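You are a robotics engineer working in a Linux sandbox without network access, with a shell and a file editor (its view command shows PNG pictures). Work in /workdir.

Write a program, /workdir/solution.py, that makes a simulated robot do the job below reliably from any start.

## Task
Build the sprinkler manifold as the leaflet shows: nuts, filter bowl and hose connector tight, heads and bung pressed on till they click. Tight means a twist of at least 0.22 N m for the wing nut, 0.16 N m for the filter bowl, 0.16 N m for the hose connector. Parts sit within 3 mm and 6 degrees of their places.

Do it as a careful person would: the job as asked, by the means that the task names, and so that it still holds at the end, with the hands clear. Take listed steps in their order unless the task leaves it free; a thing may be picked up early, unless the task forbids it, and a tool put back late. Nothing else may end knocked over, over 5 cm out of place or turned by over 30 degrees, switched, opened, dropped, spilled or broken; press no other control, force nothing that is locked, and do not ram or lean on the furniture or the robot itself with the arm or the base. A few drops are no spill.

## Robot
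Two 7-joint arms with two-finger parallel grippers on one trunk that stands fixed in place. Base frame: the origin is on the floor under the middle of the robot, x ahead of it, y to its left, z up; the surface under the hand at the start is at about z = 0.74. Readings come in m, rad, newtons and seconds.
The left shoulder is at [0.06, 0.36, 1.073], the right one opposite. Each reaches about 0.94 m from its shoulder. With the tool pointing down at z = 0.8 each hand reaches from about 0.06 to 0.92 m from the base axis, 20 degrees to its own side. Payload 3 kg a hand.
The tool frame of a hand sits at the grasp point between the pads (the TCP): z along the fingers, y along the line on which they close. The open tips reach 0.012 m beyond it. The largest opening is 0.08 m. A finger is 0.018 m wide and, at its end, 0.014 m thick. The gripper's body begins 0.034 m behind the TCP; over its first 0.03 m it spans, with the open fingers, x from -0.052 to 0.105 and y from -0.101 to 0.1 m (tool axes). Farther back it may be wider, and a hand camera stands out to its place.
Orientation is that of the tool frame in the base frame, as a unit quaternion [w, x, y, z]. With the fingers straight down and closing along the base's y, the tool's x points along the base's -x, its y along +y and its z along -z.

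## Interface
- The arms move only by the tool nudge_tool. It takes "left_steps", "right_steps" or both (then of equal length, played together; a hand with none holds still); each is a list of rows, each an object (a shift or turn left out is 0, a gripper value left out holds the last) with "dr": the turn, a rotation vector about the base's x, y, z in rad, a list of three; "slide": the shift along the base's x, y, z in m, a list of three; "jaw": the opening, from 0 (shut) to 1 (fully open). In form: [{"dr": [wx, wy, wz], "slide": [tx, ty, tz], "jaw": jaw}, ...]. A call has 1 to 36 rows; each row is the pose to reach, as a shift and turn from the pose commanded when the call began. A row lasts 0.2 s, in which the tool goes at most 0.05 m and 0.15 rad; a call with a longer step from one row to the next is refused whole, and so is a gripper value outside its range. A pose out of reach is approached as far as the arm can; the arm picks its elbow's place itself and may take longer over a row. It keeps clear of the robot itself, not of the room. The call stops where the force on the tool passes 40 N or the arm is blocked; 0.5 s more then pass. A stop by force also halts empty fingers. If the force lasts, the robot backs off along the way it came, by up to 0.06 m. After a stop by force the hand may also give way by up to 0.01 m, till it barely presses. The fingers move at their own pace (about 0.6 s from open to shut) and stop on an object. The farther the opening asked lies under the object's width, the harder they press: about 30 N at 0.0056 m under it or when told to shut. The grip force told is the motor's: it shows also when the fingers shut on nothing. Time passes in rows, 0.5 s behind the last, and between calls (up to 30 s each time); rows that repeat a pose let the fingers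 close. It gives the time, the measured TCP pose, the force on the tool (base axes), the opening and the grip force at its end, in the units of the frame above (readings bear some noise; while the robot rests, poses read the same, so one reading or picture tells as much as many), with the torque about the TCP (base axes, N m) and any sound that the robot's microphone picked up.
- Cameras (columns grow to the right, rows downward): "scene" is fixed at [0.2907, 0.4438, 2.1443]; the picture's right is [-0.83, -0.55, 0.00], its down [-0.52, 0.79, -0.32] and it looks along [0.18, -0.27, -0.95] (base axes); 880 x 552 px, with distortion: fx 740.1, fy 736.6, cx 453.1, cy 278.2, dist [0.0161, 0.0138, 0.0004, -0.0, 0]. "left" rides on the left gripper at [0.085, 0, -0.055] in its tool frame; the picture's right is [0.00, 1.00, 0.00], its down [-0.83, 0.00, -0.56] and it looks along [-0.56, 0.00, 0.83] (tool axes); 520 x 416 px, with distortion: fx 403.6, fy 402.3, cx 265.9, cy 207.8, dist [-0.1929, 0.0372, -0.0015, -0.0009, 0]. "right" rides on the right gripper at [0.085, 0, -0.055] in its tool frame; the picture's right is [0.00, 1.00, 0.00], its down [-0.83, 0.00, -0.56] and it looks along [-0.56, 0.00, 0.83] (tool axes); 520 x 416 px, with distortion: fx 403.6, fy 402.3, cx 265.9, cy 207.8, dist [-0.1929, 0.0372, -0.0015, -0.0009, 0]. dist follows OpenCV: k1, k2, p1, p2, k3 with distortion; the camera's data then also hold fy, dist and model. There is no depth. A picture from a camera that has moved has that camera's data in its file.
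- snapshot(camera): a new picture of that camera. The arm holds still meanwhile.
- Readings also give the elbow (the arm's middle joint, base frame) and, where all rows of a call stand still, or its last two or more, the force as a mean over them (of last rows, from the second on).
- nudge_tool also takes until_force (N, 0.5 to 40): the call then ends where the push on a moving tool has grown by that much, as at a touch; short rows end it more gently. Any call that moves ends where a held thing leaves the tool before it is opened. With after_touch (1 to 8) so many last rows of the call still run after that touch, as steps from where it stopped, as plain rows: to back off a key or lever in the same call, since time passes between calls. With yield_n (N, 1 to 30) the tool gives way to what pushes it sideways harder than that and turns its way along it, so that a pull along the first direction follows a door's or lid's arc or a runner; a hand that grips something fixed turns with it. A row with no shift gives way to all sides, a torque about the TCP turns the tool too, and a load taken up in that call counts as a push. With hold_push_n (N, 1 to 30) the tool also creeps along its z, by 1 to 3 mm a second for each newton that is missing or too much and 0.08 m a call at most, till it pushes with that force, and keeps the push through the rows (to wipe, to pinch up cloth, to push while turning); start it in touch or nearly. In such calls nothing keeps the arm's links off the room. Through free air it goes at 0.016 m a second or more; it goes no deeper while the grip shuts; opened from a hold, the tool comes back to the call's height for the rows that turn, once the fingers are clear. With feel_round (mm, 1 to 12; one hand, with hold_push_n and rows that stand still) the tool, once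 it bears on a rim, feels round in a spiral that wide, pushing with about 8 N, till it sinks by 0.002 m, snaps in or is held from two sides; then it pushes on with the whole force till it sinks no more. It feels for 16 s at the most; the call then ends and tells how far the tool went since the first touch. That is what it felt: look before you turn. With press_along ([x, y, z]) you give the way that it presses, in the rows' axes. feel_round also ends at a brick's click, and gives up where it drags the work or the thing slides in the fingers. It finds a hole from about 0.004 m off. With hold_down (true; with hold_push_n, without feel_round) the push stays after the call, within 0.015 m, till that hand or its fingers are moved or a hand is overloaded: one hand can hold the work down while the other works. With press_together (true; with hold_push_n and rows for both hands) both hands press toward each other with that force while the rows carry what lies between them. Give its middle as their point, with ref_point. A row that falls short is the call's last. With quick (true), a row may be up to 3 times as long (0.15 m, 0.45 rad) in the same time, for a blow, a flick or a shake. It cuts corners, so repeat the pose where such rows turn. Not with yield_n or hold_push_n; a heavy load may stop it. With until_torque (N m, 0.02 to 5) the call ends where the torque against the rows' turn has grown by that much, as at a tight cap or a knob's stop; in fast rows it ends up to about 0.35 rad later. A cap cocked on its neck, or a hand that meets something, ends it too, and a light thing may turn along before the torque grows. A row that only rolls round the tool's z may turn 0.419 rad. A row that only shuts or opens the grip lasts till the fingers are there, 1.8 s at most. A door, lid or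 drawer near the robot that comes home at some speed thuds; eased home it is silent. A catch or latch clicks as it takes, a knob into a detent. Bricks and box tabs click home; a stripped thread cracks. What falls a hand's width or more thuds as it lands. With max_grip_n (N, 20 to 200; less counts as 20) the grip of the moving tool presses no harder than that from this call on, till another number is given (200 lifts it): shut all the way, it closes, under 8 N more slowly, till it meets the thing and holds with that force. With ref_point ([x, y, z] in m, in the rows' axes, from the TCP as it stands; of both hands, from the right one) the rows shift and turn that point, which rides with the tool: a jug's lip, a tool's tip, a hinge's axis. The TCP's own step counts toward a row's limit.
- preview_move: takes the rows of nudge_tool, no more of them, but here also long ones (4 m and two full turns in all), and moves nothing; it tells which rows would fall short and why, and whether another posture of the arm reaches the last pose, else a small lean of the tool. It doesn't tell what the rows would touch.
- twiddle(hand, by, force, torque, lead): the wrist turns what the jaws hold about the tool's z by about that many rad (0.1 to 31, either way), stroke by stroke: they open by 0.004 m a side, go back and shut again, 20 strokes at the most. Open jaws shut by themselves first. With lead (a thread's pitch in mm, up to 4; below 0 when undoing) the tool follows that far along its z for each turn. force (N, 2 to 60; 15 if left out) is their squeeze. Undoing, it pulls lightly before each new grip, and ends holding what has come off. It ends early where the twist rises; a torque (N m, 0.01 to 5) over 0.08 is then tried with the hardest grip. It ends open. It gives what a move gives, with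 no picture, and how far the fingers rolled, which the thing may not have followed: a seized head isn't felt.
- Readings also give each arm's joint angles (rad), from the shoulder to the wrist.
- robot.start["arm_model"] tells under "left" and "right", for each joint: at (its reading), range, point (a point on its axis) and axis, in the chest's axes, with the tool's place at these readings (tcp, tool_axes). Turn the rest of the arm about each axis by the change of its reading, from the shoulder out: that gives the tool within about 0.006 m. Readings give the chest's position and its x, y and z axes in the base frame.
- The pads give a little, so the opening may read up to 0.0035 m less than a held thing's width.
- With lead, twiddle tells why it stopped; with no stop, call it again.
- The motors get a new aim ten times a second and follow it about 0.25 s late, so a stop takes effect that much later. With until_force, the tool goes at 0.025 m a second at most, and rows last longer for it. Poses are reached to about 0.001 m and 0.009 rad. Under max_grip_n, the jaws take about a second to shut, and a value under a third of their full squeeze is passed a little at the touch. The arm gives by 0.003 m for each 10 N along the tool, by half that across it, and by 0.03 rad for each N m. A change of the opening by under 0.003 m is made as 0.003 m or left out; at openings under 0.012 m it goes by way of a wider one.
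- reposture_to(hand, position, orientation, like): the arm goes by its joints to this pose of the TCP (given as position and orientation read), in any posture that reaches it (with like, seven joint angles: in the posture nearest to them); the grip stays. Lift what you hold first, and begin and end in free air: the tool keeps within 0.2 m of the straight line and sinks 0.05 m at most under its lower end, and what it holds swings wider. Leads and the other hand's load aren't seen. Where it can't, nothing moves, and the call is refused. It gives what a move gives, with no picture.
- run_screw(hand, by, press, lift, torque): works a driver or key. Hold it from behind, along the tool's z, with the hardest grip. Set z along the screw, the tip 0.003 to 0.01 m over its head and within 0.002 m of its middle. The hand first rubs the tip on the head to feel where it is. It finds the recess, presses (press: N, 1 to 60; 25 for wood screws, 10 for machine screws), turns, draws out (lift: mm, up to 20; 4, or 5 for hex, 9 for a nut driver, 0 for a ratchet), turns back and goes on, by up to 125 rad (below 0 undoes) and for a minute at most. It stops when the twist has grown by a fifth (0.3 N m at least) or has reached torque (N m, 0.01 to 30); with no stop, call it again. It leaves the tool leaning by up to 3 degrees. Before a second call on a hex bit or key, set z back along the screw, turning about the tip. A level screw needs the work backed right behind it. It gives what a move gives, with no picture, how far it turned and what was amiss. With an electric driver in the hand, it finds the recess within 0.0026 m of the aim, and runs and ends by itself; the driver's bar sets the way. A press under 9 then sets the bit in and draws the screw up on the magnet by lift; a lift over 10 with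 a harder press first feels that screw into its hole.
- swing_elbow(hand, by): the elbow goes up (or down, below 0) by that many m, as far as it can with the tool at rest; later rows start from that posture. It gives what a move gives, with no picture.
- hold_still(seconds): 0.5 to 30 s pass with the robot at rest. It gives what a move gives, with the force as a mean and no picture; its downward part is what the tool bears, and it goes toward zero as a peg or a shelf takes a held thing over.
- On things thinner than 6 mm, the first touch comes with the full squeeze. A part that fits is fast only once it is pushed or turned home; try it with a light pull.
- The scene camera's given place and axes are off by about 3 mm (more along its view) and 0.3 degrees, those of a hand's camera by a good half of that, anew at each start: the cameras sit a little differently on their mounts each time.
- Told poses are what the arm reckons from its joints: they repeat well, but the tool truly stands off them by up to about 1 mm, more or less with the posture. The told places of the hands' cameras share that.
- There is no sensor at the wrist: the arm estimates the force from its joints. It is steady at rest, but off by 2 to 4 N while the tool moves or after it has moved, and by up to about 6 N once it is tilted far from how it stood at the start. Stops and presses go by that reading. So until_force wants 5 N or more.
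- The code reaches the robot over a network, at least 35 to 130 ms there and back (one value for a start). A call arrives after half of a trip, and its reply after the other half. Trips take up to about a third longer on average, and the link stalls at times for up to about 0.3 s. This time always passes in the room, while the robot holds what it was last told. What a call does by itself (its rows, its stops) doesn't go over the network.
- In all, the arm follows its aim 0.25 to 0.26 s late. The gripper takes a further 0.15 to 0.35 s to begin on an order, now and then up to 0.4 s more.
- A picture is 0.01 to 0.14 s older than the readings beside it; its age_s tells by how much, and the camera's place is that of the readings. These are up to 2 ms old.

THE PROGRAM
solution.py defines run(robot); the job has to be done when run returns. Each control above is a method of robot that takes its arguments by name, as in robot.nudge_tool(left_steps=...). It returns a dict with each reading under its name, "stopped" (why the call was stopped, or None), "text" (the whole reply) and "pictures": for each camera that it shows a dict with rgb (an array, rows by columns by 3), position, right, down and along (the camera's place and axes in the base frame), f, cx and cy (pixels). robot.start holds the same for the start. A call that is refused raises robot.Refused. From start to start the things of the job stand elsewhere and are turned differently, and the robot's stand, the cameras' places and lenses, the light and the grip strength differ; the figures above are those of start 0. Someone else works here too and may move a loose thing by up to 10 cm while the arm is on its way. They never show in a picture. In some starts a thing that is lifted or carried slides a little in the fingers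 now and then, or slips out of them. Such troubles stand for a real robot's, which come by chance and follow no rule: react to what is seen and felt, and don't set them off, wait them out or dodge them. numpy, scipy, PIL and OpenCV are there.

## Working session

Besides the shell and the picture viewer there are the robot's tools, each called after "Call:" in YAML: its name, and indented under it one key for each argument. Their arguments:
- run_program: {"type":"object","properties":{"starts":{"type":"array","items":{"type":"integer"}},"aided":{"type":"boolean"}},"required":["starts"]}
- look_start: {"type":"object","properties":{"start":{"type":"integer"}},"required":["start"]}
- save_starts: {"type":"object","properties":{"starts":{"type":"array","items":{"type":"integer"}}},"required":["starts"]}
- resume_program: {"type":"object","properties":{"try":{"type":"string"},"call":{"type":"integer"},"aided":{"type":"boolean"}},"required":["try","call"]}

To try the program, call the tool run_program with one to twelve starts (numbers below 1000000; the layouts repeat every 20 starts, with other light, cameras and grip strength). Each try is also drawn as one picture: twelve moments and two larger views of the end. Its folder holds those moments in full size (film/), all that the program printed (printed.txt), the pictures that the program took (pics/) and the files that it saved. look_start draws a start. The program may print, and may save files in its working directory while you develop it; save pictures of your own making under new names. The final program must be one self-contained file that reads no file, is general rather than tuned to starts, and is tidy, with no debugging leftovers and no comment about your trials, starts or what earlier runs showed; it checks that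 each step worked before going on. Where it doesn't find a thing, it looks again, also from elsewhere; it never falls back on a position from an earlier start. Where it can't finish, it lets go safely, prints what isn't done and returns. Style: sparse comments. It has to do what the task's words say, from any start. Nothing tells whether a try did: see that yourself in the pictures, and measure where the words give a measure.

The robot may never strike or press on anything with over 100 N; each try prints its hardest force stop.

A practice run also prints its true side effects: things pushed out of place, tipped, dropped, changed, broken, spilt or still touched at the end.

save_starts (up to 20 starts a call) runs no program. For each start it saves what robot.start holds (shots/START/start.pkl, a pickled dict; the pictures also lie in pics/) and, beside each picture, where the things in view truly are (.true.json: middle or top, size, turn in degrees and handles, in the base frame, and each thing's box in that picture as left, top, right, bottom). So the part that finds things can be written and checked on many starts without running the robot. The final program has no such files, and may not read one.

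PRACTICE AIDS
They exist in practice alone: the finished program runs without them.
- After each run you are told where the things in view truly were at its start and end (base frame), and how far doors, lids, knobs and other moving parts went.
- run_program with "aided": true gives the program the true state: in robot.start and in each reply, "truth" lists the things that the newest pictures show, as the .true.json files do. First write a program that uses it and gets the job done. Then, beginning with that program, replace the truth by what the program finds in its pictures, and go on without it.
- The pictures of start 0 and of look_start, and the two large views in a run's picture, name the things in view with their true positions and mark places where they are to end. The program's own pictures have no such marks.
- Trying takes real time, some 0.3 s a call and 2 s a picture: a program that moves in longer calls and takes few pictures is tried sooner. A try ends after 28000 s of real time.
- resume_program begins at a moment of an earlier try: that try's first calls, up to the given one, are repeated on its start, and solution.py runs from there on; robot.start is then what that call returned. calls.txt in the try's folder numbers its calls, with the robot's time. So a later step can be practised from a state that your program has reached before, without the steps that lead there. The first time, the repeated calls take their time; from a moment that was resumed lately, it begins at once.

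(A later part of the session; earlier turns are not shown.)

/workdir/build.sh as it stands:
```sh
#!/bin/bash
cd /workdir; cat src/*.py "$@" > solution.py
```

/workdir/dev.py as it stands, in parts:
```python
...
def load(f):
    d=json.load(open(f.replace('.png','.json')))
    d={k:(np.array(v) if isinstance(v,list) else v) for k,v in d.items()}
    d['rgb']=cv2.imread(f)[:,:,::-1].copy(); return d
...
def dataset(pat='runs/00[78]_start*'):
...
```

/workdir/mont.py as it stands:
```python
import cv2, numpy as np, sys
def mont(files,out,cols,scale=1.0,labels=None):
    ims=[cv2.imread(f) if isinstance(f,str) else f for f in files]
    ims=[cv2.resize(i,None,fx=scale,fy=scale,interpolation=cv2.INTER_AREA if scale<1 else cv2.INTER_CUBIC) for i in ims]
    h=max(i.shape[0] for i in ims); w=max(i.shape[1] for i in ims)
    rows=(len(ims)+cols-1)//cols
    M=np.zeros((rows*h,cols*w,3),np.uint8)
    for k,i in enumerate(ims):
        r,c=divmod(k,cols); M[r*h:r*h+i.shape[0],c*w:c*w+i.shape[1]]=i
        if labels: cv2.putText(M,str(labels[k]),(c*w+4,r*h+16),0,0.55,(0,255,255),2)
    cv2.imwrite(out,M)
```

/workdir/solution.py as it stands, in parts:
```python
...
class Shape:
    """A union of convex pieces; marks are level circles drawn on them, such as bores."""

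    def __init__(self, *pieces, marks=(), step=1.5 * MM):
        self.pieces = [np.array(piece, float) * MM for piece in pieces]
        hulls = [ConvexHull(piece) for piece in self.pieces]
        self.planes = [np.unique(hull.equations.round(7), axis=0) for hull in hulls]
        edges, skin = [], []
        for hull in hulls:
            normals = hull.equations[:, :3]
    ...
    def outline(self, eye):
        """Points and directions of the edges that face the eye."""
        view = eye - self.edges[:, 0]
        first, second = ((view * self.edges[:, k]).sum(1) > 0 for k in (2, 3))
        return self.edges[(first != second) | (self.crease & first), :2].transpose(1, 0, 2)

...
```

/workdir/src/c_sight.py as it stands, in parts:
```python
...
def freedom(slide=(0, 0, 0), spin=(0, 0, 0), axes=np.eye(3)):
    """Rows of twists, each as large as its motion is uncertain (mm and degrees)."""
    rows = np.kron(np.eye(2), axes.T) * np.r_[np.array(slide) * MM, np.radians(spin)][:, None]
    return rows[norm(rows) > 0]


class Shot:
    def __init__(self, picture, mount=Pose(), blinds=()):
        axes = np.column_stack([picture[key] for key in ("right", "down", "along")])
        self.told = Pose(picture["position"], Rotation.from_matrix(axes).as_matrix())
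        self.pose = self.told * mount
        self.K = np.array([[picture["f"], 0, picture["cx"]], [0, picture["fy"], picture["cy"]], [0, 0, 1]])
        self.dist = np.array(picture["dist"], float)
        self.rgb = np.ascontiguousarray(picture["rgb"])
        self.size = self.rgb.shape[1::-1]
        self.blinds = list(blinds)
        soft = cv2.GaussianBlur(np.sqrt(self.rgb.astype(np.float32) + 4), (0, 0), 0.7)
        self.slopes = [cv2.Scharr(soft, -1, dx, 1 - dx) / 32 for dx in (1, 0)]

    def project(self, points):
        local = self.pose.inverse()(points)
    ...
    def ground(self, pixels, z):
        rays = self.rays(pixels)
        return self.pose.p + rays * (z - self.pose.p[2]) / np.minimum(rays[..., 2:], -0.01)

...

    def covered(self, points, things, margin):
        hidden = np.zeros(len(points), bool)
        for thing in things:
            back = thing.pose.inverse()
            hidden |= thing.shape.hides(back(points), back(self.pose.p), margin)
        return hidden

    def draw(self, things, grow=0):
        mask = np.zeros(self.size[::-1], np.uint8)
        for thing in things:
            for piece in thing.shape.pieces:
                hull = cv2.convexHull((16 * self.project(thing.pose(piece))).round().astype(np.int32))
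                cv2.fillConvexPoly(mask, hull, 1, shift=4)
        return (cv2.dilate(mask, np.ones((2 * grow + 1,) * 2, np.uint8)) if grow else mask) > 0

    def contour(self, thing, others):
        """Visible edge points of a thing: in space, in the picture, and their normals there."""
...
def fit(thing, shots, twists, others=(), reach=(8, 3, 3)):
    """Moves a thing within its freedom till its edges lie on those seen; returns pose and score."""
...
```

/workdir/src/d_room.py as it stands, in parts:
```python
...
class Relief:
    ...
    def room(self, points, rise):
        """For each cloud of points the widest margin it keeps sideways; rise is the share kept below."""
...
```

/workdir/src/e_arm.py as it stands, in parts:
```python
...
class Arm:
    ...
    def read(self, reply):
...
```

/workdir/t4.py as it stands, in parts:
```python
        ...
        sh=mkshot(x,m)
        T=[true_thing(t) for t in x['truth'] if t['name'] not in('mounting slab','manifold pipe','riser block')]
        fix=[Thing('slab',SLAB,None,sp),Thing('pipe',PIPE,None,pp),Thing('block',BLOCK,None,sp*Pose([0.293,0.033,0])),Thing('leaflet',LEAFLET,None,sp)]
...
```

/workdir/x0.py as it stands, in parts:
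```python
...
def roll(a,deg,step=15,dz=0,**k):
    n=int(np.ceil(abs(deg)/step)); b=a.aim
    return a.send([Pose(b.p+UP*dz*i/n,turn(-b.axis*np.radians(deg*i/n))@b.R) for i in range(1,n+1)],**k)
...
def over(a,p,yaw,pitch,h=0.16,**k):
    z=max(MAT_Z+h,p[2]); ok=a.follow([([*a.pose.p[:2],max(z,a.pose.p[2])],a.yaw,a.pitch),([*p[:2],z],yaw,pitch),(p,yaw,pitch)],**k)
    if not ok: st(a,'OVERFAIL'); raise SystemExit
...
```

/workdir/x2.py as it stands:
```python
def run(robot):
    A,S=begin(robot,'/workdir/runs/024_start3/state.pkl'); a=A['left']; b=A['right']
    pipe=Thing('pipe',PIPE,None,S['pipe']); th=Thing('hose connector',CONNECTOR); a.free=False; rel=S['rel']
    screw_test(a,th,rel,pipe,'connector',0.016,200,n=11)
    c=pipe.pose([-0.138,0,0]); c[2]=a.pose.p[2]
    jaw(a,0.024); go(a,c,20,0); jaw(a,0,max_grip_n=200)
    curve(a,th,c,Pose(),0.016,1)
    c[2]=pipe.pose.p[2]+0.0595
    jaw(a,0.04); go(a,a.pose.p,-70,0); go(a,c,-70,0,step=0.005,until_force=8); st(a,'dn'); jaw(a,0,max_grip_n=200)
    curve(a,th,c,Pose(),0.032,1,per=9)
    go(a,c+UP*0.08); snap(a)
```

View /workdir/v/a.png

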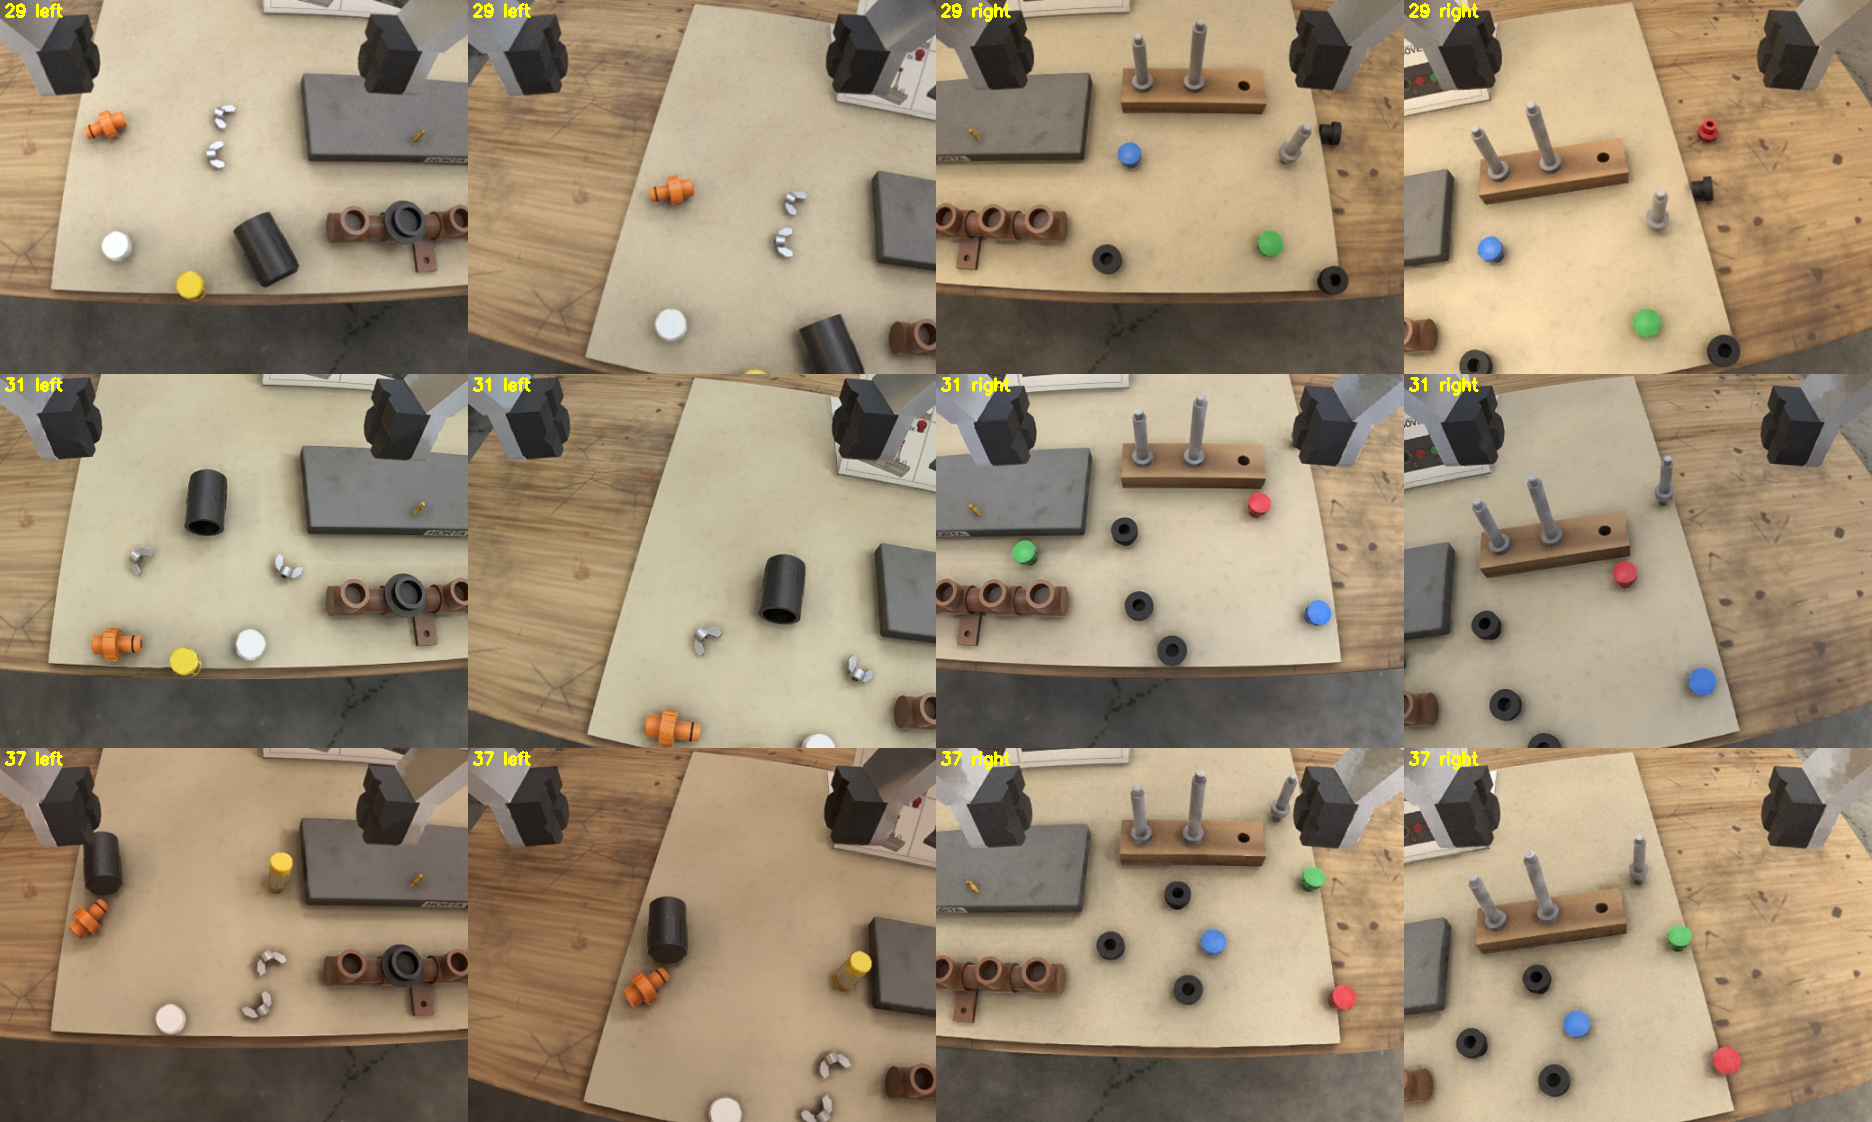

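```bash
cd /workdir && sed -i "s/if t\['name'\] not in('mounting slab','manifold pipe','riser block')\]/if t['name'] in SH and t['name'] not in('mounting slab','manifold pipe','riser block')]/" t4.py && ./py t4.py
```

```text
                   mat [-0.41 -0.12  0.    0.06  0.12] [-0.02 -0.01  0.    0.01  0.03] [-0.03 -0.01  0.    0.01  0.02]
                 table [-0.58 -0.39 -0.23 -0.11 -0.01] [0.08 0.09 0.1  0.13 0.16] [-0.15 -0.13 -0.1  -0.07 -0.04]
                   ref [1.4  1.59 1.81 1.97 2.11] [0.04 0.07 0.12 0.14 0.18] [-0.3  -0.26 -0.21 -0.17 -0.13]
                shadow [-0.82 -0.39 -0.1   0.01  0.09] [-0.02 -0.01  0.    0.02  0.05] [-0.06 -0.03 -0.01  0.01  0.03]
        rubber grommet [-2.69 -2.06 -1.17 -1.05 -0.94] [-0.09 -0.07 -0.05 -0.    0.08] [-0.03  0.09  0.16  0.18  0.22]
            long riser [-0.83 -0.69 -0.54 -0.34 -0.01] [-0.08 -0.05 -0.03 -0.    0.03] [0.03 0.09 0.13 0.16 0.2 ]
           short riser [-1.04 -0.71 -0.49 -0.25  0.04] [-0.08 -0.06 -0.04 -0.    0.03] [-0.01  0.07  0.13  0.17  0.2 ]
          medium riser [-0.77 -0.63 -0.49 -0.29  0.01] [-0.08 -0.06 -0.04 -0.01  0.01] [0.05 0.1  0.14 0.17 0.2 ]
         filter screen [-1.01 -0.58 -0.31  0.19  0.26] [-0.11  0.    0.06  0.13  0.2 ] [-1.21 -0.96 -0.65 -0.11 -0.02]
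              wing nut [-0.96 -0.51 -0.1   0.19  0.34] [-0.1  -0.09 -0.06 -0.01  0.03] [-0.02  0.05  0.16  0.19  0.21]
    red sprinkler head [-1.83 -1.4  -0.87 -0.68 -0.54] [0.33 0.68 0.82 0.96 1.14] [-0.05  0.02  0.2   0.23  0.26]
  green sprinkler head [-1.07 -0.61 -0.02  0.05  0.13] [-0.81 -0.74 -0.67 -0.51 -0.29] [-0.47 -0.42 -0.35 -0.31 -0.25]
   blue sprinkler head [-1.25 -0.58 -0.31 -0.23 -0.16] [-0.6  -0.53 -0.47 -0.36 -0.15] [0.35 0.55 0.61 0.65 0.68]
           filter bowl [-2.78 -1.45 -1.16 -0.78 -0.29] [-0.08 -0.06 -0.01  0.03  0.09] [-0.06 -0.02  0.1   0.17  0.21]
        hose connector [-1.4  -1.01 -0.56 -0.26 -0.12] [0.03 0.39 0.49 0.56 0.67] [-0.91 -0.66 -0.47 -0.31 -0.02]
         flushing bung [-0.75 -0.2   0.23  0.32  0.39] [-0.14 -0.11 -0.06 -0.    0.06] [-0.04  0.08  0.15  0.18  0.22]
                  slab [-1.45 -1.17 -0.47 -0.38 -0.29] [-0.07 -0.06 -0.05  0.    0.05] [-0.05  0.05  0.12  0.14  0.16]
                  pipe [-2.03 -1.34 -1.04 -0.66 -0.38] [-0.05  0.12  0.21  0.28  0.4 ] [-0.26 -0.15 -0.09  0.02  0.16]
                 block [-1.44 -1.11 -0.59 -0.35 -0.23] [0.03 0.13 0.16 0.2  0.23] [-0.24 -0.18 -0.11 -0.08 -0.01]
               leaflet [-1.14 -0.64 -0.06  0.09  0.22] [-0.06 -0.04 -0.02  0.01  0.14] [-0.08 -0.02  0.09  0.11  0.14]
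manifold pipe [(0, (0.752, 0.798), 0.775)]
rubber grommet [(0, (0.752, 0.775), 0.763), (79, (0.732, 0.773), 0.753)]
long riser [(0, (0.758, 0.878), 0.818)]
short riser [(0, (0.752, 0.832), 0.792), (96, (0.743, 0.781), 0.762)]
medium riser [(0, (0.758, 0.858), 0.808)]
filter screen [(0, (0.752, 0.806), 0.779)]
wing nut [(90, (0.746, 0.772), 0.759), (90, (0.752, 0.767), 0.759)]
red sprinkler head [(0, (0.752, 0.778), 0.765), (75, (0.733, 0.771), 0.752), (180, (0.74, 0.766), 0.753)]
green sprinkler head [(0, (0.752, 0.778), 0.765)]
blue sprinkler head [(0, (0.752, 0.778), 0.765)]
filter bowl [(90, (0.749, 0.798), 0.774), (90, (0.752, 0.795), 0.773)]
hose connector [(90, (0.752, 0.784), 0.768)]
flushing bung [(0, (0.752, 0.778), 0.765)]
mounting slab [(0, (0.752, 0.799), 0.775)]
riser block [(0, (0.752, 0.776), 0.764)]
manifold work board [(0, (0.74, 0.752), 0.746)]
```

View /workdir/v/a.png

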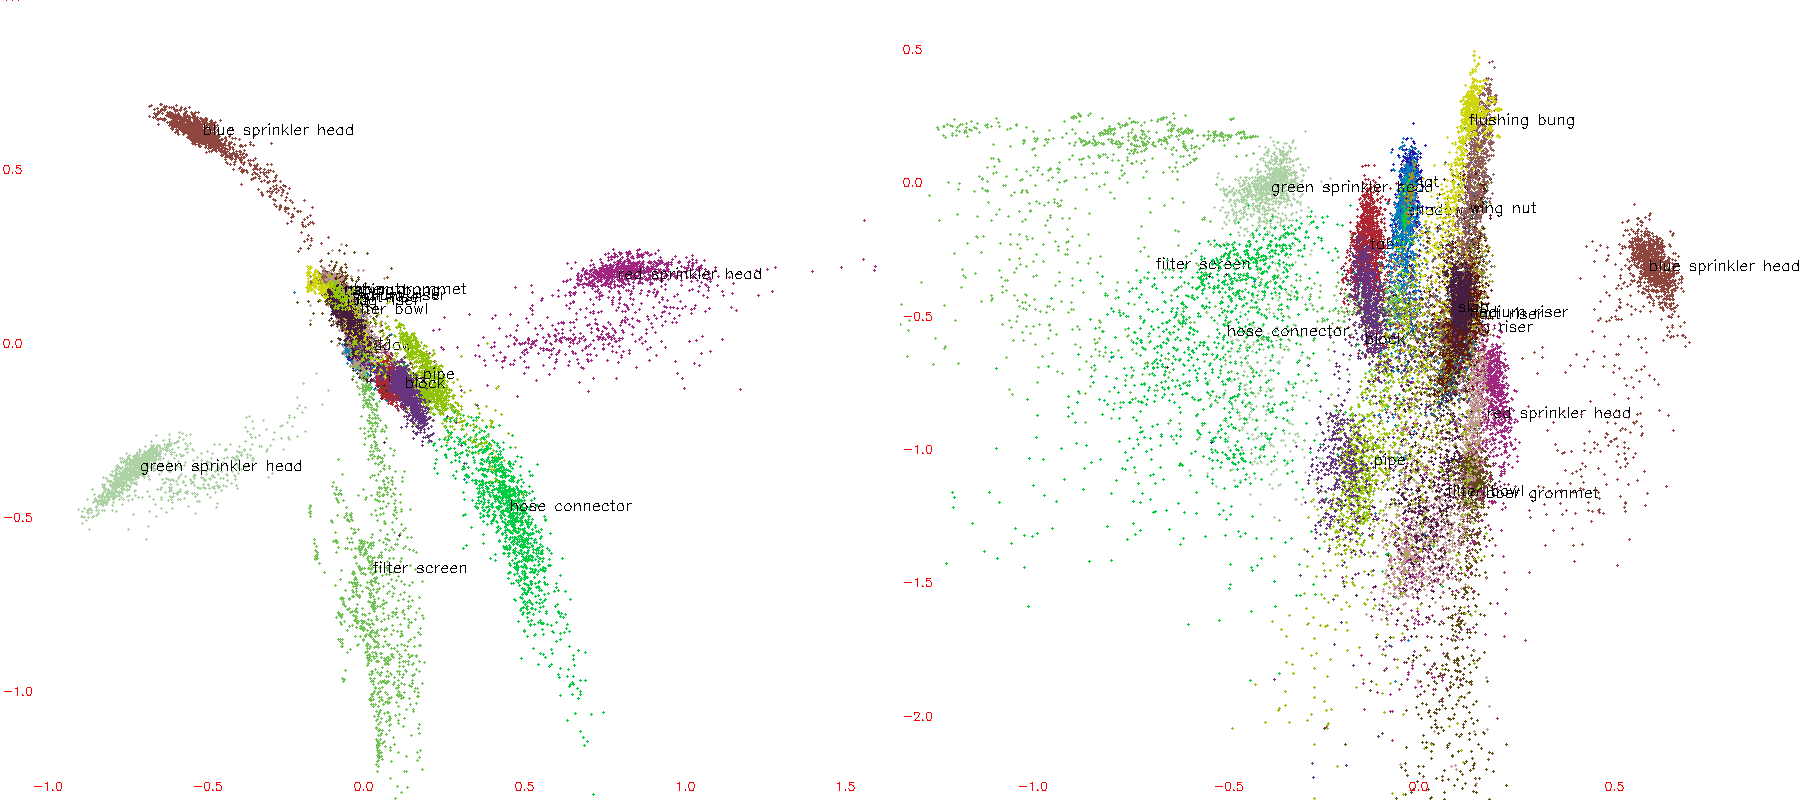

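```bash
cd /workdir && mkdir -p old && cp -r src old/src1 && cp x0.py x1.py x2.py vis.py old/
rm src/*.py
cat > src/a_base.py <<'EOF'
"""Builds the sprinkler manifold in the order of its leaflet."""
from functools import cached_property

import cv2
import numpy as np
from scipy.ndimage import gaussian_filter1d
from scipy.spatial import ConvexHull
from scipy.spatial.transform import Rotation

MM = 0.001
UP = np.array([0.0, 0.0, 1.0])
DOWNWARD = np.diag([-1.0, 1.0, -1.0])
TABLE_Z, MAT_Z = 0.740, 0.752
CAMERA_AT = np.array([0.085, 0.0, -0.055])
CAMERA_ALONG = np.array([-0.56, 0.0, 0.83])


class Trouble(Exception):
    """A step did not work out."""


def note(*a):  #DEV
    print(*[np.round(x, 2) if isinstance(x, (np.ndarray, float)) else x for x in a])  #DEV
np.set_printoptions(suppress=True, linewidth=250)  #DEV
# ---------------------------------------------------------------- geometry (metres and degrees)

def turn(vector):
    return Rotation.from_rotvec(vector).as_matrix()


def rotvec(matrix):
    return Rotation.from_matrix(matrix).as_rotvec()


def norm(v):
    return np.linalg.norm(v, axis=-1)


def unit(v):
    return v / np.maximum(norm(v), 1e-12)[..., None]


def wrap(degrees, period=360.0):
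    return (degrees + period / 2) % period - period / 2


def heading(v):
    return np.degrees(np.arctan2(v[..., 1], v[..., 0]))


def level(yaw):
    yaw = np.radians(yaw)
    return np.stack([np.cos(yaw), np.sin(yaw), 0 * yaw], -1)


def about_z(yaw):
    return turn(np.multiply.outer(np.radians(yaw), UP))


def attitude(yaw, tilt):
    """Axes whose z is tilted toward the yaw and whose y stays level."""
    return about_z(yaw) @ turn([0, np.radians(tilt), 0])


class Pose:
    def __init__(self, p=(0.0, 0.0, 0.0), R=np.eye(3)):
        self.p, self.R = np.array(p, float), np.array(R, float)

    def __call__(self, points):
        return np.asarray(points, float) @ self.R.T + self.p

    def __mul__(self, other):
        return Pose(self(other.p), self.R @ other.R)

    def inverse(self):
        return Pose(-self.p @ self.R, self.R.T)

    def shifted(self, by):
        return Pose(self.p + by, self.R)

    @property
    def axis(self):
        return self.R[:, 2]

    @property
    def yaw(self):
        return heading(self.R[:, 1]) - 90

    @property
    def tilt(self):
        return np.degrees(np.arccos(np.clip(self.R[2, 2], -1, 1)))


def stance(p, yaw, pitch=0.0):
    """A tool pose as x, y, z, unwrapped yaw and the level vector by which the fingers lean.

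    A positive pitch points the fingers along the yaw and lowers the camera.
    """
    yaw, pitch = np.broadcast_arrays(np.array(yaw, float), pitch)
    lean = level(yaw)[..., :2] * pitch[..., None]
    return np.concatenate([np.broadcast_to(p, yaw.shape + (3,)), yaw[..., None], lean], -1)


def tool_axes(s):
    return turn(np.radians(np.stack([s[..., 5], -s[..., 4], 0 * s[..., 3]], -1))) @ about_z(s[..., 3]) @ DOWNWARD


def tool_pose(s):
    return Pose(s[:3], tool_axes(s))


def moved(s, by):
    return s + np.r_[by, 0, 0, 0]


def reaching(point, pad, yaw, pitch):
    """Stances that bring a point of the tool to a point of the room."""
    s = stance(point, yaw, pitch)
    s[..., :3] -= tool_axes(s) @ pad
    return s


def between(stations, step, angle):
    """Stances from the first station (left out) through the others."""
    path = []
    for a, b in zip(stations, stations[1:]):
        way = b - a
        count = int(np.ceil(max(norm(way[:3]) / step, (abs(way[3]) + norm(way[4:])) / angle, 1e-6)))
        path += [a + way * k / count for k in range(1, count + 1)]
    return np.array(path)


EOF
cat > src/b_shapes.py <<'EOF'
# ---------------------------------------------------------------- shapes (drawn in mm)

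def ring(radius, z, x=0.0, y=0.0, count=32):
    a = (np.arange(count) + 0.5) * 2 * np.pi / count
    return np.column_stack([x + radius * np.cos(a), y + radius * np.sin(a), np.full(count, float(z))])


def drum(radius, bottom, top, *more, x=0.0, y=0.0):
    return np.vstack([ring(r, z, x, y) for r, z in ((radius, bottom), (radius, top), *more)])


def barrel(radius, left, right, height):
    return drum(radius, left, right)[:, [2, 1, 0]] + [0, 0, height]


def brick(xs, ys, zs):
    return np.array([(x, y, z) for x in xs for y in ys for z in zs], float)


def thinned(points, cell):
    return points[np.unique((points / cell).round(), axis=0, return_index=True)[1]]


class Shape:
    """A union of convex pieces; marks are level circles drawn on them, such as bores."""

    def __init__(self, *pieces, marks=(), step=1.5 * MM):
        self.pieces = [np.array(piece, float) * MM for piece in pieces]
        self.marks, self.step = marks, step
        self.hulls = [ConvexHull(piece) for piece in self.pieces]
        self.planes = [np.unique(hull.equations.round(7), axis=0) for hull in self.hulls]
        self.corners = np.vstack(self.pieces)
        self.middle = (self.corners.min(0) + self.corners.max(0)) / 2
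        self.radius = norm(self.corners - self.middle).max()
        self.height = self.corners[:, 2].max()

    @cached_property
    def edges(self):
        """Points on the edges, each with its direction and the normals of its two faces."""
        edges = []
        for hull in self.hulls:
            normals = hull.equations[:, :3]
            for i, (corners, others) in enumerate(zip(hull.simplices, hull.neighbors)):
                for k, j in enumerate(others):
                    if j > i and normals[i] @ normals[j] < 0.9999:
                        a, b = hull.points[np.delete(corners, k)]
                        count, way = int(np.ceil(norm(b - a) / self.step)), unit(b - a)
                        edges += [(a + (b - a) * (n + 0.5) / count, way, normals[i], normals[j]) for n in range(count)]
        for mark, facing in self.marks:
            for a, b in zip(mark * MM, np.roll(mark, 1, 0) * MM):
                edges.append(((a + b) / 2, unit(b - a), facing * UP, facing * UP))
        edges = np.array(edges)
        depth = np.min([(edges[:, 0] @ e[:, :3].T + e[:, 3]).max(1) for e in self.planes], 0)
        return edges[depth > -0.3 * MM]

    @cached_property
    def skin(self):
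        points = []
        for hull in self.hulls:
            for a, b, c in hull.points[hull.simplices]:
                count = int(max(norm(b - a), norm(c - a), norm(c - b)) / (3 * self.step)) + 1
                m, n = np.triu_indices(count + 1)
                points.append(a + (np.outer(m, b - a) + np.outer(count - n, c - a)) / count)
        return np.vstack([thinned(np.vstack(points), 3 * self.step), thinned(self.corners, 2 * MM)])

    def outline(self, eye):
        """Points and directions of the edges that face the eye."""
        view = eye - self.edges[:, 0]
        first, second = ((view * self.edges[:, k]).sum(1) > 0 for k in (2, 3))
        cosine = (self.edges[:, 2] * self.edges[:, 3]).sum(1)
        crease = (cosine < 0.75) | (cosine > 0.99995)
        return self.edges[(first != second) | (crease & first), :2].transpose(1, 0, 2)

    def hides(self, points, eye, margin):
        hidden = np.zeros(len(points), bool)
        way = eye - points
        near = norm(np.cross(self.middle - points, unit(way))) < self.radius + abs(margin)
        if near.any():
            for e in self.planes:
                gap, slope = points[near] @ e[:, :3].T + e[:, 3] - margin, way[near] @ e[:, :3].T
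                cross = -gap / np.where(np.abs(slope) < 1e-9, 1e-9, slope)
                enter = np.where(slope < -1e-9, cross, 0).max(1).clip(0)
                hidden[near] |= enter < np.where(slope < -1e-9, 1, cross).min(1).clip(None, 1)
        return hidden


PORTS = dict(connector=-138, filter=-80, long=-20, short=35, medium=90, bung=140)
RISERS = dict(short=(80, "green"), medium=(100, "blue"), long=(120, "red"))
PORT_TOP, SLAB_TOP, STUD_TOP, LUG_TOP = 46, 25, 47, 6
STUD_X, STUD_Y, LUG_Y = 46, -35.7, -36
WING = [(6, 3.0), (12.3, 4.8), (17.2, 12.8), (16.2, 19.2), (10.5, 19.2), (6, 9.2)]

SLAB = Shape(brick((-169.7, 169.7), (-54.7, 54.7), (0, SLAB_TOP - 1.4)),
             *(drum(2.5, SLAB_TOP - 2, STUD_TOP, x=x, y=STUD_Y) for x in (-STUD_X, STUD_X)))
PIPE = Shape(barrel(12.5, -150, 150, 16),
             *(barrel(15.5, x - 17.5, x + 17.5, 16) for x in PORTS.values()),
             *(drum(14.5, 15, PORT_TOP, x=x) for name, x in PORTS.items() if name != "filter"),
             drum(23, 31, 35.6, x=PORTS["filter"]), drum(16.6, 25, PORT_TOP, x=PORTS["filter"]),
             *(brick((x - 12, x + 12), (-48, 0), (0, LUG_TOP)) for x in (-STUD_X, STUD_X)),
             marks=[(ring(12.3 if name == "filter" else 10.3, PORT_TOP, x), 1) for name, x in PORTS.items()]
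             + [(ring(3.6, LUG_TOP, x, LUG_Y, 16), 1) for x in (-STUD_X, STUD_X)])
NUT = Shape(drum(7.3, 0, 9.5), *([(x, s * y, z) for y, z in WING for x in (-1.8, 1.8)] for s in (-1, 1)), step=MM)
SCREEN = Shape(drum(11.8, 0, 53, (10.8, 54)))
BOWL = Shape(drum(21, 0, 61, (17, 64)), marks=[(ring(17.3, 0), -1)])
CONNECTOR = Shape(drum(10, 0, 14), drum(16, 13, 26), drum(8, 25, 44, (6.5, 48)))
BUNG = Shape(drum(10, 0, 14), drum(14.5, 13, 24.5, (13, 26)))
GROMMET = Shape(drum(10, 0, 14), drum(14.5, 13, 23), marks=[(ring(6.2, 23), 1), (ring(6.2, 0), -1)])
HEAD = Shape(drum(8.5, 0, 14), drum(13, 13, 22, (4, 26)), marks=[(ring(4.6, 0), -1)])
BLOCK = Shape(brick((-85, 85), (-25, 25), (0, 24)))

# These three are drawn round the slab's middle.
MAT = Shape(brick((-450, 450), (-206, 386), (-12, 0)))
TABLE = Shape(brick((-750, 750), (-222, 500), (-40, -12)))
LEAFLET = Shape([(x, y, z) for x in (-214, 214) for y, z in ((166, 0), (316, 274), (330, 0))])

FINGER = Shape(brick((-9, 9), (0, 14.5), (-6, 12)),
               np.vstack([brick((-9, 9), (6, 14.5), (6,)), brick((-10.5, 10.5), (11, 25.5), (-22, -34))]))
HAND = Shape(np.vstack([brick((-21, 21), (-102, 102), (-34,)), brick((-32, 32), (-102, 102), (-95,))]),
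             brick((-53, -28), (-18, 18), (-46, -82)),
             brick((-13, 13), (-13, 13), (-13, 13)) @ turn([0, -0.594, 0]).T + [92, 0, -65],
             np.vstack([brick((22, 32), (-6, 6), (-88,)), brick((85, 95), (-6, 6), (-60,)), [(85, 0, -75)]]),
             drum(46, -95, -160), step=2 * MM)


def riser_shape(length):
    return Shape(drum(5.75, 0, 19), drum(12, 18, 26), drum(6.75, 25, length - 9), drum(4.4, length - 10, length))


class Thing:
    def __init__(self, name, shape, pose=None, colour=None):
        self.name, self.shape, self.pose, self.colour = name, shape, pose, colour

    @property
    def centre(self):
        return self.pose(self.shape.middle)

    def at(self, pose):
        twin = object.__new__(type(self))
        twin.__dict__.update(self.__dict__, pose=pose)
        return twin


class Part(Thing):
    """A loose part. Lengths are given in mm.

    seat: its foot's place on the pipe; rim: the height of what it goes into or over.
    grip, side_grip: the height on its axis and the width at which it is taken standing and lying.
    rise: how far the fingers may reach below the grip; lying: its tilt on its side.
    """

    def __init__(self, name, shape, colour, seat, rim, grip, rise=9, side_grip=None, lying=90, pitch=32, push=0):
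        super().__init__(name, shape, None, colour)
        self.seat, self.rim, self.rise = np.array(seat) * MM, rim * MM, rise * MM
        self.grip, self.side_grip = np.array(grip) * MM, np.array(side_grip or grip) * MM
        self.lying, self.pitch, self.push = lying, pitch, push
        self.round = shape not in (NUT, PIPE)
        self.mounted = False


def parts_in_order():
    def port(name, z):
        return PORTS[name], 0, z

    parts = [Part("pipe", PIPE, "brown", (0, 0, 0), STUD_TOP - SLAB_TOP, (39.5, 29), rise=6.5)]
    parts += [Part(f"{side} wing nut", NUT, "pale", (x, LUG_Y, LUG_TOP), STUD_TOP - SLAB_TOP, (14.5, 33), rise=7.5)
              for side, x in (("left", -STUD_X), ("right", STUD_X))]
    parts += [Part("filter screen", SCREEN, "yellow", port("filter", 36), PORT_TOP, (45, 23.5)),
              Part("filter bowl", BOWL, "black", port("filter", 36), PORT_TOP, (50, 42), side_grip=(45, 42)),
              Part("bung", BUNG, "pale", port("bung", 32.4), PORT_TOP, (20, 28), rise=5.5, push=34),
              Part("hose connector", CONNECTOR, "orange", port("connector", 32), PORT_TOP, (38, 16),
                   side_grip=(19.5, 31))]
    parts += [Part(f"{name} riser's grommet", GROMMET, "black", port(name, 33), PORT_TOP, (19, 29), rise=4.5,
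                   lying=79, push=28) for name in RISERS]
    parts += [Part(f"{name} riser", riser_shape(length), "pale", port(name, 37), 56, (length - 24, 13.5),
                   lying=90 + np.degrees(5.25 / (length - 35)), pitch=56, push=30)
              for name, (length, _) in RISERS.items()]
    parts += [Part(f"{colour} head", HEAD, colour, port(name, length + 28), length + 37, (17.5, 25),
                   lying=75, pitch=48, push=32) for name, (length, colour) in RISERS.items()]
    return parts


def fingers(tool, opening):
    return [Thing("finger", FINGER, tool * Pose([0, side * opening / 2, 0], about_z(90 - 90 * side)))
            for side in (1, -1)]


EOF
python3 - <<'EOF'
s=open('/workdir/old/src1/c_sight.py').read().rstrip('\n')+'\n\n\n'
open('/workdir/src/c_sight.py','w').write(s)
EOF
cat > src/d_find.py <<'EOF'
# ---------------------------------------------------------------- finding things

def colour_classes(rgb, mat):
    """Sorts pixels by their tint and lightness against the mat's."""
    tone = np.log(rgb / mat)
    light, red, blue = tone[..., 1], tone[..., 0] - tone[..., 1], tone[..., 2] - tone[..., 1]
    neutral = (blue - red > 0.09) & (blue < 0.33) & (red > -0.22)
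    black = (light < -0.85) & (blue - red > -0.12) & (np.abs(red) < 0.2) & (blue < 0.33)
    orange = (red > 0.27) & (blue < -0.2) & (red - blue > 0.58)
    return dict(red=(red > 0.38) & (red + blue > 0.4), green=(red < -0.22) & (blue < -0.1),
                blue=(red < -0.15) & (blue > 0.33), orange=orange,
                yellow=(red + blue < -0.1) & (np.abs(red) < 0.24),
                brown=(red + 0.7 * blue > 0.08) & (red < 0.42) & (light < -0.25) & ~orange,
                wood=(red > 0.06) & (red < 0.3) & (blue < 0),
                black=black | (neutral & (light < -0.7)), pale=neutral & (light > -1.0))


class Clues:
    """What a picture says of where a thing of some colour may be, given the things that are known."""

    def __init__(self, shot, colour, known):
        self.shot = shot
        blind = shot.draw(shot.blinds, 3) | ~shot.bench
        hidden = shot.draw(known, 2) | blind
        vivid = colour not in ("black", "pale", "brown", "wood")
        self.mine = shot.colours[colour] & ~(blind if vivid else hidden)
        self.other = ~(self.mine | hidden)
        if colour in ("black", "brown"):
            self.other &= ~(shot.colours["pale"] | shot.colours["black"])

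    def window(self, thing, spare):
        """The thing's outline in a window round it, and the picture's clues there."""
        pixels = self.shot.project(thing.pose(thing.shape.corners))
        border = int(spare * np.ptp(pixels, axis=0).min()) + 2
        low, high = pixels.min(0).astype(int) - border, pixels.max(0).astype(int) + border + 1
        clues = np.zeros((2, *(high - low)[::-1]), bool)
        (left, top), (right, bottom) = np.clip([low, high], 0, self.shot.size)
        if left < right and top < bottom:
            for copy, whole in zip(clues, (self.mine, self.other)):
                copy[top - low[1]:bottom - low[1], left - low[0]:right - low[0]] = whole[top:bottom, left:right]
        return self.shot.draw([thing], 0, low, high - low), *clues, border

    def count(self, thing):
        """Pixels of its colour and of others within its outline, of its colour just outside, and in all."""
        if not self.shot.faces(thing):
            return np.zeros(4)
        inside, mine, other, border = self.window(thing, 0.25)
        near = cv2.dilate(inside.astype(np.uint8), np.ones((2 * border - 1,) * 2, np.uint8)) > 0
        return np.array([(inside & mine).sum(), (inside & other).sum(), (near & ~inside & mine).sum(), inside.sum()])

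    def slide(self, thing):
        """Shifts a thing to where its outline covers the most of its colour."""
        inside, mine, other, border = self.window(thing, 0.6)
        pattern = inside[border:-border, border:-border].astype(np.float32)
        votes = cv2.matchTemplate(mine.astype(np.float32) - other, pattern, cv2.TM_CCORR)
        shifts = np.stack(np.meshgrid(*[np.arange(-border, border + 1)] * 2), -1).reshape(-1, 2)
        shift = shifts[np.argmax(votes.ravel() - 0.02 * norm(shifts))]
        goal = self.shot.ground(self.shot.project(thing.centre) + shift, thing.centre[2])
        return thing.at(thing.pose.shifted(goal - thing.centre))

    def blobs(self, thing):
        """The middles of patches of its colour that are about as large as the thing."""
        _, _, stats, middles = cv2.connectedComponentsWithStats(self.mine.astype(np.uint8))
        areas, middles = stats[1:, 4], middles[1:]
        distance = norm(self.shot.ground(middles, MAT_Z + 0.02) - self.shot.pose.p) if len(areas) else 0
        share = areas * (distance / self.shot.K[0, 0]) ** 2 / np.prod(np.sort(np.ptp(thing.shape.corners, axis=0))[:2])
        return middles[(share > 0.14) & (share < 14)]


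def overlap(thing, clues):
    """How well outline and colour agree, and the largest share of the thing that a picture shows."""
    counts = np.array([c.count(thing) for c in clues])
    shares = counts / np.maximum(counts[:, 3:], 1)
    hit, missed, beside, _ = shares.sum(0)
    return hit / (hit + missed + beside + 0.05), (shares[:, 0] + shares[:, 1]).max()


def resting(thing, yaw, tilt, centre, support):
    R = attitude(yaw, tilt)
    z = support - ((thing.shape.corners - thing.shape.middle) @ R[2]).min()
    return thing.at(Pose(np.array([*centre[:2], z]) - R @ thing.shape.middle, R))


def rests(thing):
    """The yaws and tilts in which a thing may lie about."""
    if not isinstance(thing, Part):
        return [(yaw, 0) for yaw in range(-120, -55, 6)]
    if thing.shape is PIPE:
        return [(yaw, 0) for yaw in range(0, 360, 8)]
    standing = [0] if thing.round else range(0, 180, 15)
    return [(yaw, tilt) for tilt in (0, 180) for yaw in standing] + [(yaw, thing.lying) for yaw in range(0, 360, 15)]


def refit(thing, shots, others, slide=3, spin=6, reach=(6, 3, 3)):
    """Fits the level place and the yaw of a resting thing."""
    turning = thing.pose.tilt % 179.9 > 1 or not getattr(thing, "round", False)
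    pose, score = fit(thing, shots, freedom((slide, slide, 0), (0, 0, spin * turning)), others, reach)
    return thing.at(pose), score


def candidates(thing, shots, known, supports, near=None):
    """Scored guesses for a thing, one for each patch of its colour. supports(thing) gives heights."""
    clues = [Clues(shot, thing.colour, known) for shot in shots]
    spots = [(c, pixel) for c in clues for pixel in c.blobs(thing)]
    found = []
    for c, pixel in spots:
        if near is not None and norm(c.shot.ground(pixel, near[2]) - near) > 0.03 + thing.shape.radius:
            continue
        if any(score > 0.55 and c.shot.draw([guess], 3)[int(pixel[1]), int(pixel[0])] for score, guess in found):
            continue
        guesses = []
        for yaw, tilt in rests(thing):
            rough = resting(thing, yaw, tilt, np.zeros(2), MAT_Z)
            for support in supports(rough.at(rough.pose.shifted(c.shot.ground(pixel, rough.centre[2]) - rough.centre))):
                centre = c.shot.ground(pixel, rough.centre[2] + support - MAT_Z)
                guess = c.slide(resting(thing, yaw, tilt, centre, support))
                guesses.append((overlap(guess, [c])[0], guess))
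        guesses.sort(key=lambda pair: -pair[0])
        if not guesses or guesses[0][0] < 0.35:
            continue
        guesses = sorted(((overlap(c.slide(guess), clues)[0], guess) for _, guess in guesses[:12]), key=lambda pair: -pair[0])
        tried, scored = [], []
        for _, guess in guesses:
            if len(tried) < 4 and not any(alike(guess, other) for other in tried):
                tried.append(guess)
                guess, edges = refit(c.slide(guess), [s for s in shots if s.faces(guess)], known)
                agreement, shown = overlap(guess, clues)
                scored.append(((agreement + edges) / 2 * min(1, shown / 0.6), guess))
        found.append(max(scored, key=lambda pair: pair[0]))
    return sorted(found, key=lambda pair: -pair[0])


def alike(a, b):
    period = 180 if a.shape is NUT and a.pose.tilt % 179.9 < 1 else 360
    return (abs(a.centre[2] - b.centre[2]) < MM and abs(a.pose.tilt - b.pose.tilt) < 1
            and abs(wrap(a.pose.yaw - b.pose.yaw, period)) < 25)


EOF
python3 - <<'EOF'
p='/workdir/src/c_sight.py'
s=open(p).read()
s=s.replace('''        self.slopes = [cv2.Scharr(soft, -1, dx, 1 - dx) / 32 for dx in (1, 0)]
''','''        self.slopes = [cv2.Scharr(soft, -1, dx, 1 - dx) / 32 for dx in (1, 0)]
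        self.bench, self.colours = None, {}
''')
s=s.replace('''    def covered(self, points''','''    def faces(self, thing):
        corners = thing.pose(thing.shape.corners[::3])
        return self.inside(self.project(corners)).any() and self.pose.inverse()(corners)[:, 2].min() > 0.02

    def covered(self, points''')
s=s.replace('''    def draw(self, things, grow=0):
        mask = np.zeros(self.size[::-1], np.uint8)
        for thing in things:
            for piece in thing.shape.pieces:
                hull = cv2.convexHull((16 * self.project(thing.pose(piece))).round().astype(np.int32))
                cv2.fillConvexPoly(mask, hull, 1, shift=4)
''','''    def draw(self, things, grow=0, corner=0, size=None):
        mask = np.zeros((self.size if size is None else size)[::-1], np.uint8)
        for thing in things:
            pixels = (16 * (self.project(thing.pose(thing.shape.corners)) - corner)).round().astype(np.int32)
            for piece in np.split(pixels, np.cumsum([len(piece) for piece in thing.shape.pieces])[:-1]):
                cv2.fillConvexPoly(mask, cv2.convexHull(piece), 1, shift=4)
''')
open(p,'w').write(s)
EOF
```

```text
(no output)
```

```bash
cd /workdir && cat > src/e_bench.py <<'EOF'
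# ---------------------------------------------------------------- what is known of the bench

class Bench:
    def __init__(self):
        self.slab = Thing("slab", SLAB, None, "pale")
        self.block = Thing("riser block", BLOCK, None, "wood")
        self.frame = Pose([0.72, 0, MAT_Z], about_z(-90))
        self.parts = parts_in_order()
        self.pipe = self.parts[0]
        self.tints = {}

    def things(self, *but):
        things = [self.slab, self.block, *self.parts]
        if self.slab.pose:
            things.append(Thing("leaflet", LEAFLET, self.frame))
        return [thing for thing in things if thing.pose and thing.name not in [other.name for other in but]]

    def obstacles(self, *but):
        return self.things(*but) + [Thing("mat", MAT, self.frame), Thing("table", TABLE, self.frame)]

    def goal(self, part):
        if part is self.pipe or part.name == self.pipe.name:
            return self.slab.pose * Pose([0, 0, SLAB_TOP * MM])
        return Pose(self.pipe.pose(part.seat), about_z(self.pipe.pose.yaw + 90))

    def see(self, camera, shot):
        """Adds colour classes to a shot, with the mat as the reference."""
        grid = np.stack(np.meshgrid(*[np.arange(1.5, n, 4) for n in shot.size]), -1)
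        u, v, _ = cv2.resize(self.frame.inverse()(shot.ground(grid, MAT_Z)), shot.size).transpose(2, 0, 1)
        shot.bench = (np.abs(u) < 0.62) & (v > (-0.214 if self.slab.pose else -0.3)) & (v < 0.45)
        soft = cv2.GaussianBlur(shot.rgb.astype(np.float32), (0, 0), 0.8) + 8
        bare = soft[(np.abs(u) < 0.43) & (np.abs(v) < 0.19) & ~shot.draw(self.things() + shot.blinds, 5)][::5]
        if camera in self.tints:
            bare = bare[np.ptp(np.log(bare / self.tints[camera]), axis=1) < 0.09]
        else:
            bare = bare[bare[:, 1] >= np.median(bare[:, 1])]
        if len(bare) > 500 or camera not in self.tints:
            self.tints[camera] = np.median(bare[bare[:, 1] >= np.percentile(bare[:, 1], 20)], axis=0)
        shot.colours = colour_classes(soft, self.tints[camera])
        return shot

    def supports(self, thing):
        """Heights on which a thing may rest at about its place."""
        if not isinstance(thing, Part):
            return [MAT_Z]
        u, v, _ = self.frame.inverse()(thing.centre)
        heights = [MAT_Z] * bool(abs(u) < 0.465) + [TABLE_Z] * bool(abs(u) > 0.44)
        if abs(u) < 0.18 and abs(v) < 0.065:
            heights.append(MAT_Z + SLAB_TOP * MM)
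        if self.block.pose and (np.abs(self.block.pose.inverse()(thing.centre)[:2]) < (0.095, 0.035)).all():
            sunk = thing.name.endswith("riser") and thing.pose.tilt < 1
            heights.append(MAT_Z + (6 if sunk else 24) * MM)
        return heights

    def find(self, wanted, shots, least=0.5):
        """Places the wanted things that the shots show, the surest first."""
        wanted = [thing for thing in wanted if not thing.pose]
        guesses = []
        for shape, colour in {(thing.shape, thing.colour): 0 for thing in wanted}:
            kin = [thing for thing in wanted if thing.shape is shape and thing.colour == colour]
            guesses += [(score, guess, kin) for score, guess in candidates(kin[0], shots, self.things(), self.supports)]
        placed = []
        for score, guess, kin in sorted(guesses, key=lambda entry: -entry[0]):
            free = [thing for thing in kin if not thing.pose]
            if score > least and free and not any(same_patch(guess, other, shots) for other in placed):
                free[0].pose, free[0].score = guess.pose, score
                placed.append(free[0])
            else: self.rejected = getattr(self, 'rejected', []) + [(score, guess)]  #DEV
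        return placed


def same_patch(a, b, shots):
    if norm(a.centre - b.centre) > a.shape.radius + b.shape.radius + 0.03:
        return False
    masks = [(shot.draw([a]), shot.draw([b])) for shot in shots if shot.faces(a) and shot.faces(b)]
    return bool(masks) and min((m & n).sum() / max(1, min(m.sum(), n.sum())) for m, n in masks) > 0.45


EOF
cat > vis.py <<'EOF'
from dev import *
import time
for _f in sorted(glob.glob('src/[a-y]_*.py')): exec(compile(open(_f).read(),_f,'exec'))
def mkshot(x,mount=None):
    p=dict(x['pic']); p['rgb']=cv2.imread(x['file'])[:,:,::-1]
    return Shot(p,mount or Pose(),fingers(Pose(x['p'],x['R']),x['open']))
def tname(n):
    for k,v in (('grommet','rubber grommet'),('nut','wing nut'),('bung','flushing bung'),('pipe','manifold pipe'),('slab','mounting slab')):
        if n.endswith(k): return v
    return n.replace(' head',' sprinkler head')
def overlay(shot,things,others=(),scale=2,crop=None,gamma=1.0):
    im=cv2.resize(shot.rgb[:,:,::-1],None,fx=scale,fy=scale,interpolation=cv2.INTER_CUBIC)
    if gamma!=1: im=(255*(im/255.)**gamma).astype(np.uint8)
    for t in things:
        _,px,_=shot.contour(t,[o for o in list(things)+list(others) if o is not t])
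        for p in px: cv2.circle(im,tuple((((p+0.5)*scale-0.5)*8).round().astype(int)),5,(255,255,0),-1,cv2.LINE_AA,3)
    if crop:
        c=(shot.project(things[0].centre)*scale).astype(int); h=crop*scale
        im=cv2.copyMakeBorder(im,2*h,2*h,2*h,2*h,cv2.BORDER_CONSTANT); c=c.clip(-h,np.array(shot.size)*scale+h)+2*h; im=im[c[1]-h:c[1]+h,c[0]-h:c[0]+h]
    return im[::-1,::-1].copy()
def classes(shot):
    im=np.full(shot.rgb.shape,(150,190,200),np.uint8)
    for k,c in dict(wood=(90,140,190),brown=(30,60,120),pale=(255,255,255),black=(0,0,0),yellow=(0,255,255),orange=(0,140,255),red=(0,0,255),green=(0,200,0),blue=(255,0,0)).items(): im[shot.colours[k]]=c
    im[shot.colours['pale']&shot.colours['black']]=100; im[~shot.bench]//=2
    return im[::-1,::-1].copy()
EOF
cat > t5.py <<'EOF'
from vis import *
import sys
D=dataset(); CAL=pickle.load(open('cal.pkl','rb'))
ims=[]
for s in ([int(a) for a in sys.argv[1].split(',')] if len(sys.argv)>1 else D):
    L=D[s]; B=Bench(); t0=time.time()
    X=[x for x in L['shots'] if x['tag']=='first']
    S=[B.see(x['side'],mkshot(x)) for x in X]
    B.find([B.slab],S); B.frame=B.slab.pose
    S=[B.see(x['side'],mkshot(x)) for x in X]
    B.find([B.pipe],S); B.find([B.block],S); t1=time.time()
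    _,pp,sp=[Pose(*p) for p in CAL[s,'left']]
    out=[s,'slab',B.slab.score,(B.slab.pose.p-sp.p)*1000,B.slab.pose.yaw-sp.yaw,'pipe',B.pipe.score,(B.pipe.pose.p-pp.p)*1000,wrap(B.pipe.pose.yaw-pp.yaw),'block',B.block.pose and (round(B.block.score,2),(sp.inverse()(B.block.pose.p)*1000).round()),t1-t0]
    note(*out); B.slab.pose=B.frame=sp; B.pipe.pose=pp; B.rejected=[]
    X=[x for x in L['shots'] if x['tag'] in('first','survey')]
    S=[B.see(x['side'],mkshot(x,Pose(*CAL[s,x['side']][0]))) for x in X]
    B.find(B.parts,S); T=sum([x['truth'] for x in X],[])
    o=[]
    for p in B.parts[1:]:
        if not p.pose: o.append('MISSING '+p.name); continue
        t=min([t for t in T if t['name']==tname(p.name)],key=lambda t:norm(t['centre']-p.centre)); e=norm(t['centre']-p.centre)*1000
        if e>2.5 or abs(t['tilt']-p.pose.tilt)>5 or p.score<0.68: o.append('%s %.2f e%.1f tilt %d/%d'%(p.name,p.score,e,p.pose.tilt,t['tilt']))
    print('    %.0fs'%(time.time()-t1),o,[(g.name,round(sc,2)) for sc,g in B.rejected if sc>0.58])
    if len(sys.argv)>1: ims+=[classes(x) for x in S[2:]]+[overlay(x,B.things()[:-1],scale=1) for x in S[2:]]
if ims: mont(ims,'v/a.png',4,0.9)
EOF
./py t5.py 20,29
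```

```text
20 slab 0.76 [ 0.02 -2.77  0.  ] 0.17 pipe 0.65 [-1.74 -2.6   0.  ] 0.64 block (np.float64(0.79), array([299.,  36.,   0.])) 6.3
    35s ['right wing nut 0.64 e0.8 tilt 89/90', 'bung 0.55 e6.1 tilt 89/0', 'medium riser 0.53 e0.9 tilt 0/0', 'long riser 0.64 e0.4 tilt 0/0'] [('long riser', np.float64(0.61)), ('medium riser', np.float64(0.61))]
29 slab 0.8 [ 2.85 -1.82  0.  ] -0.12 pipe 0.7 [ 1.36 -1.61  0.  ] -0.22 block (np.float64(0.57), array([208.,  35.,   0.])) 5.33
    42s ['short riser 0.64 e1.1 tilt 0/0', 'medium riser 0.55 e1.9 tilt 0/0', 'long riser 0.66 e1.8 tilt 0/0'] [('filter bowl', np.float64(0.86))]
```

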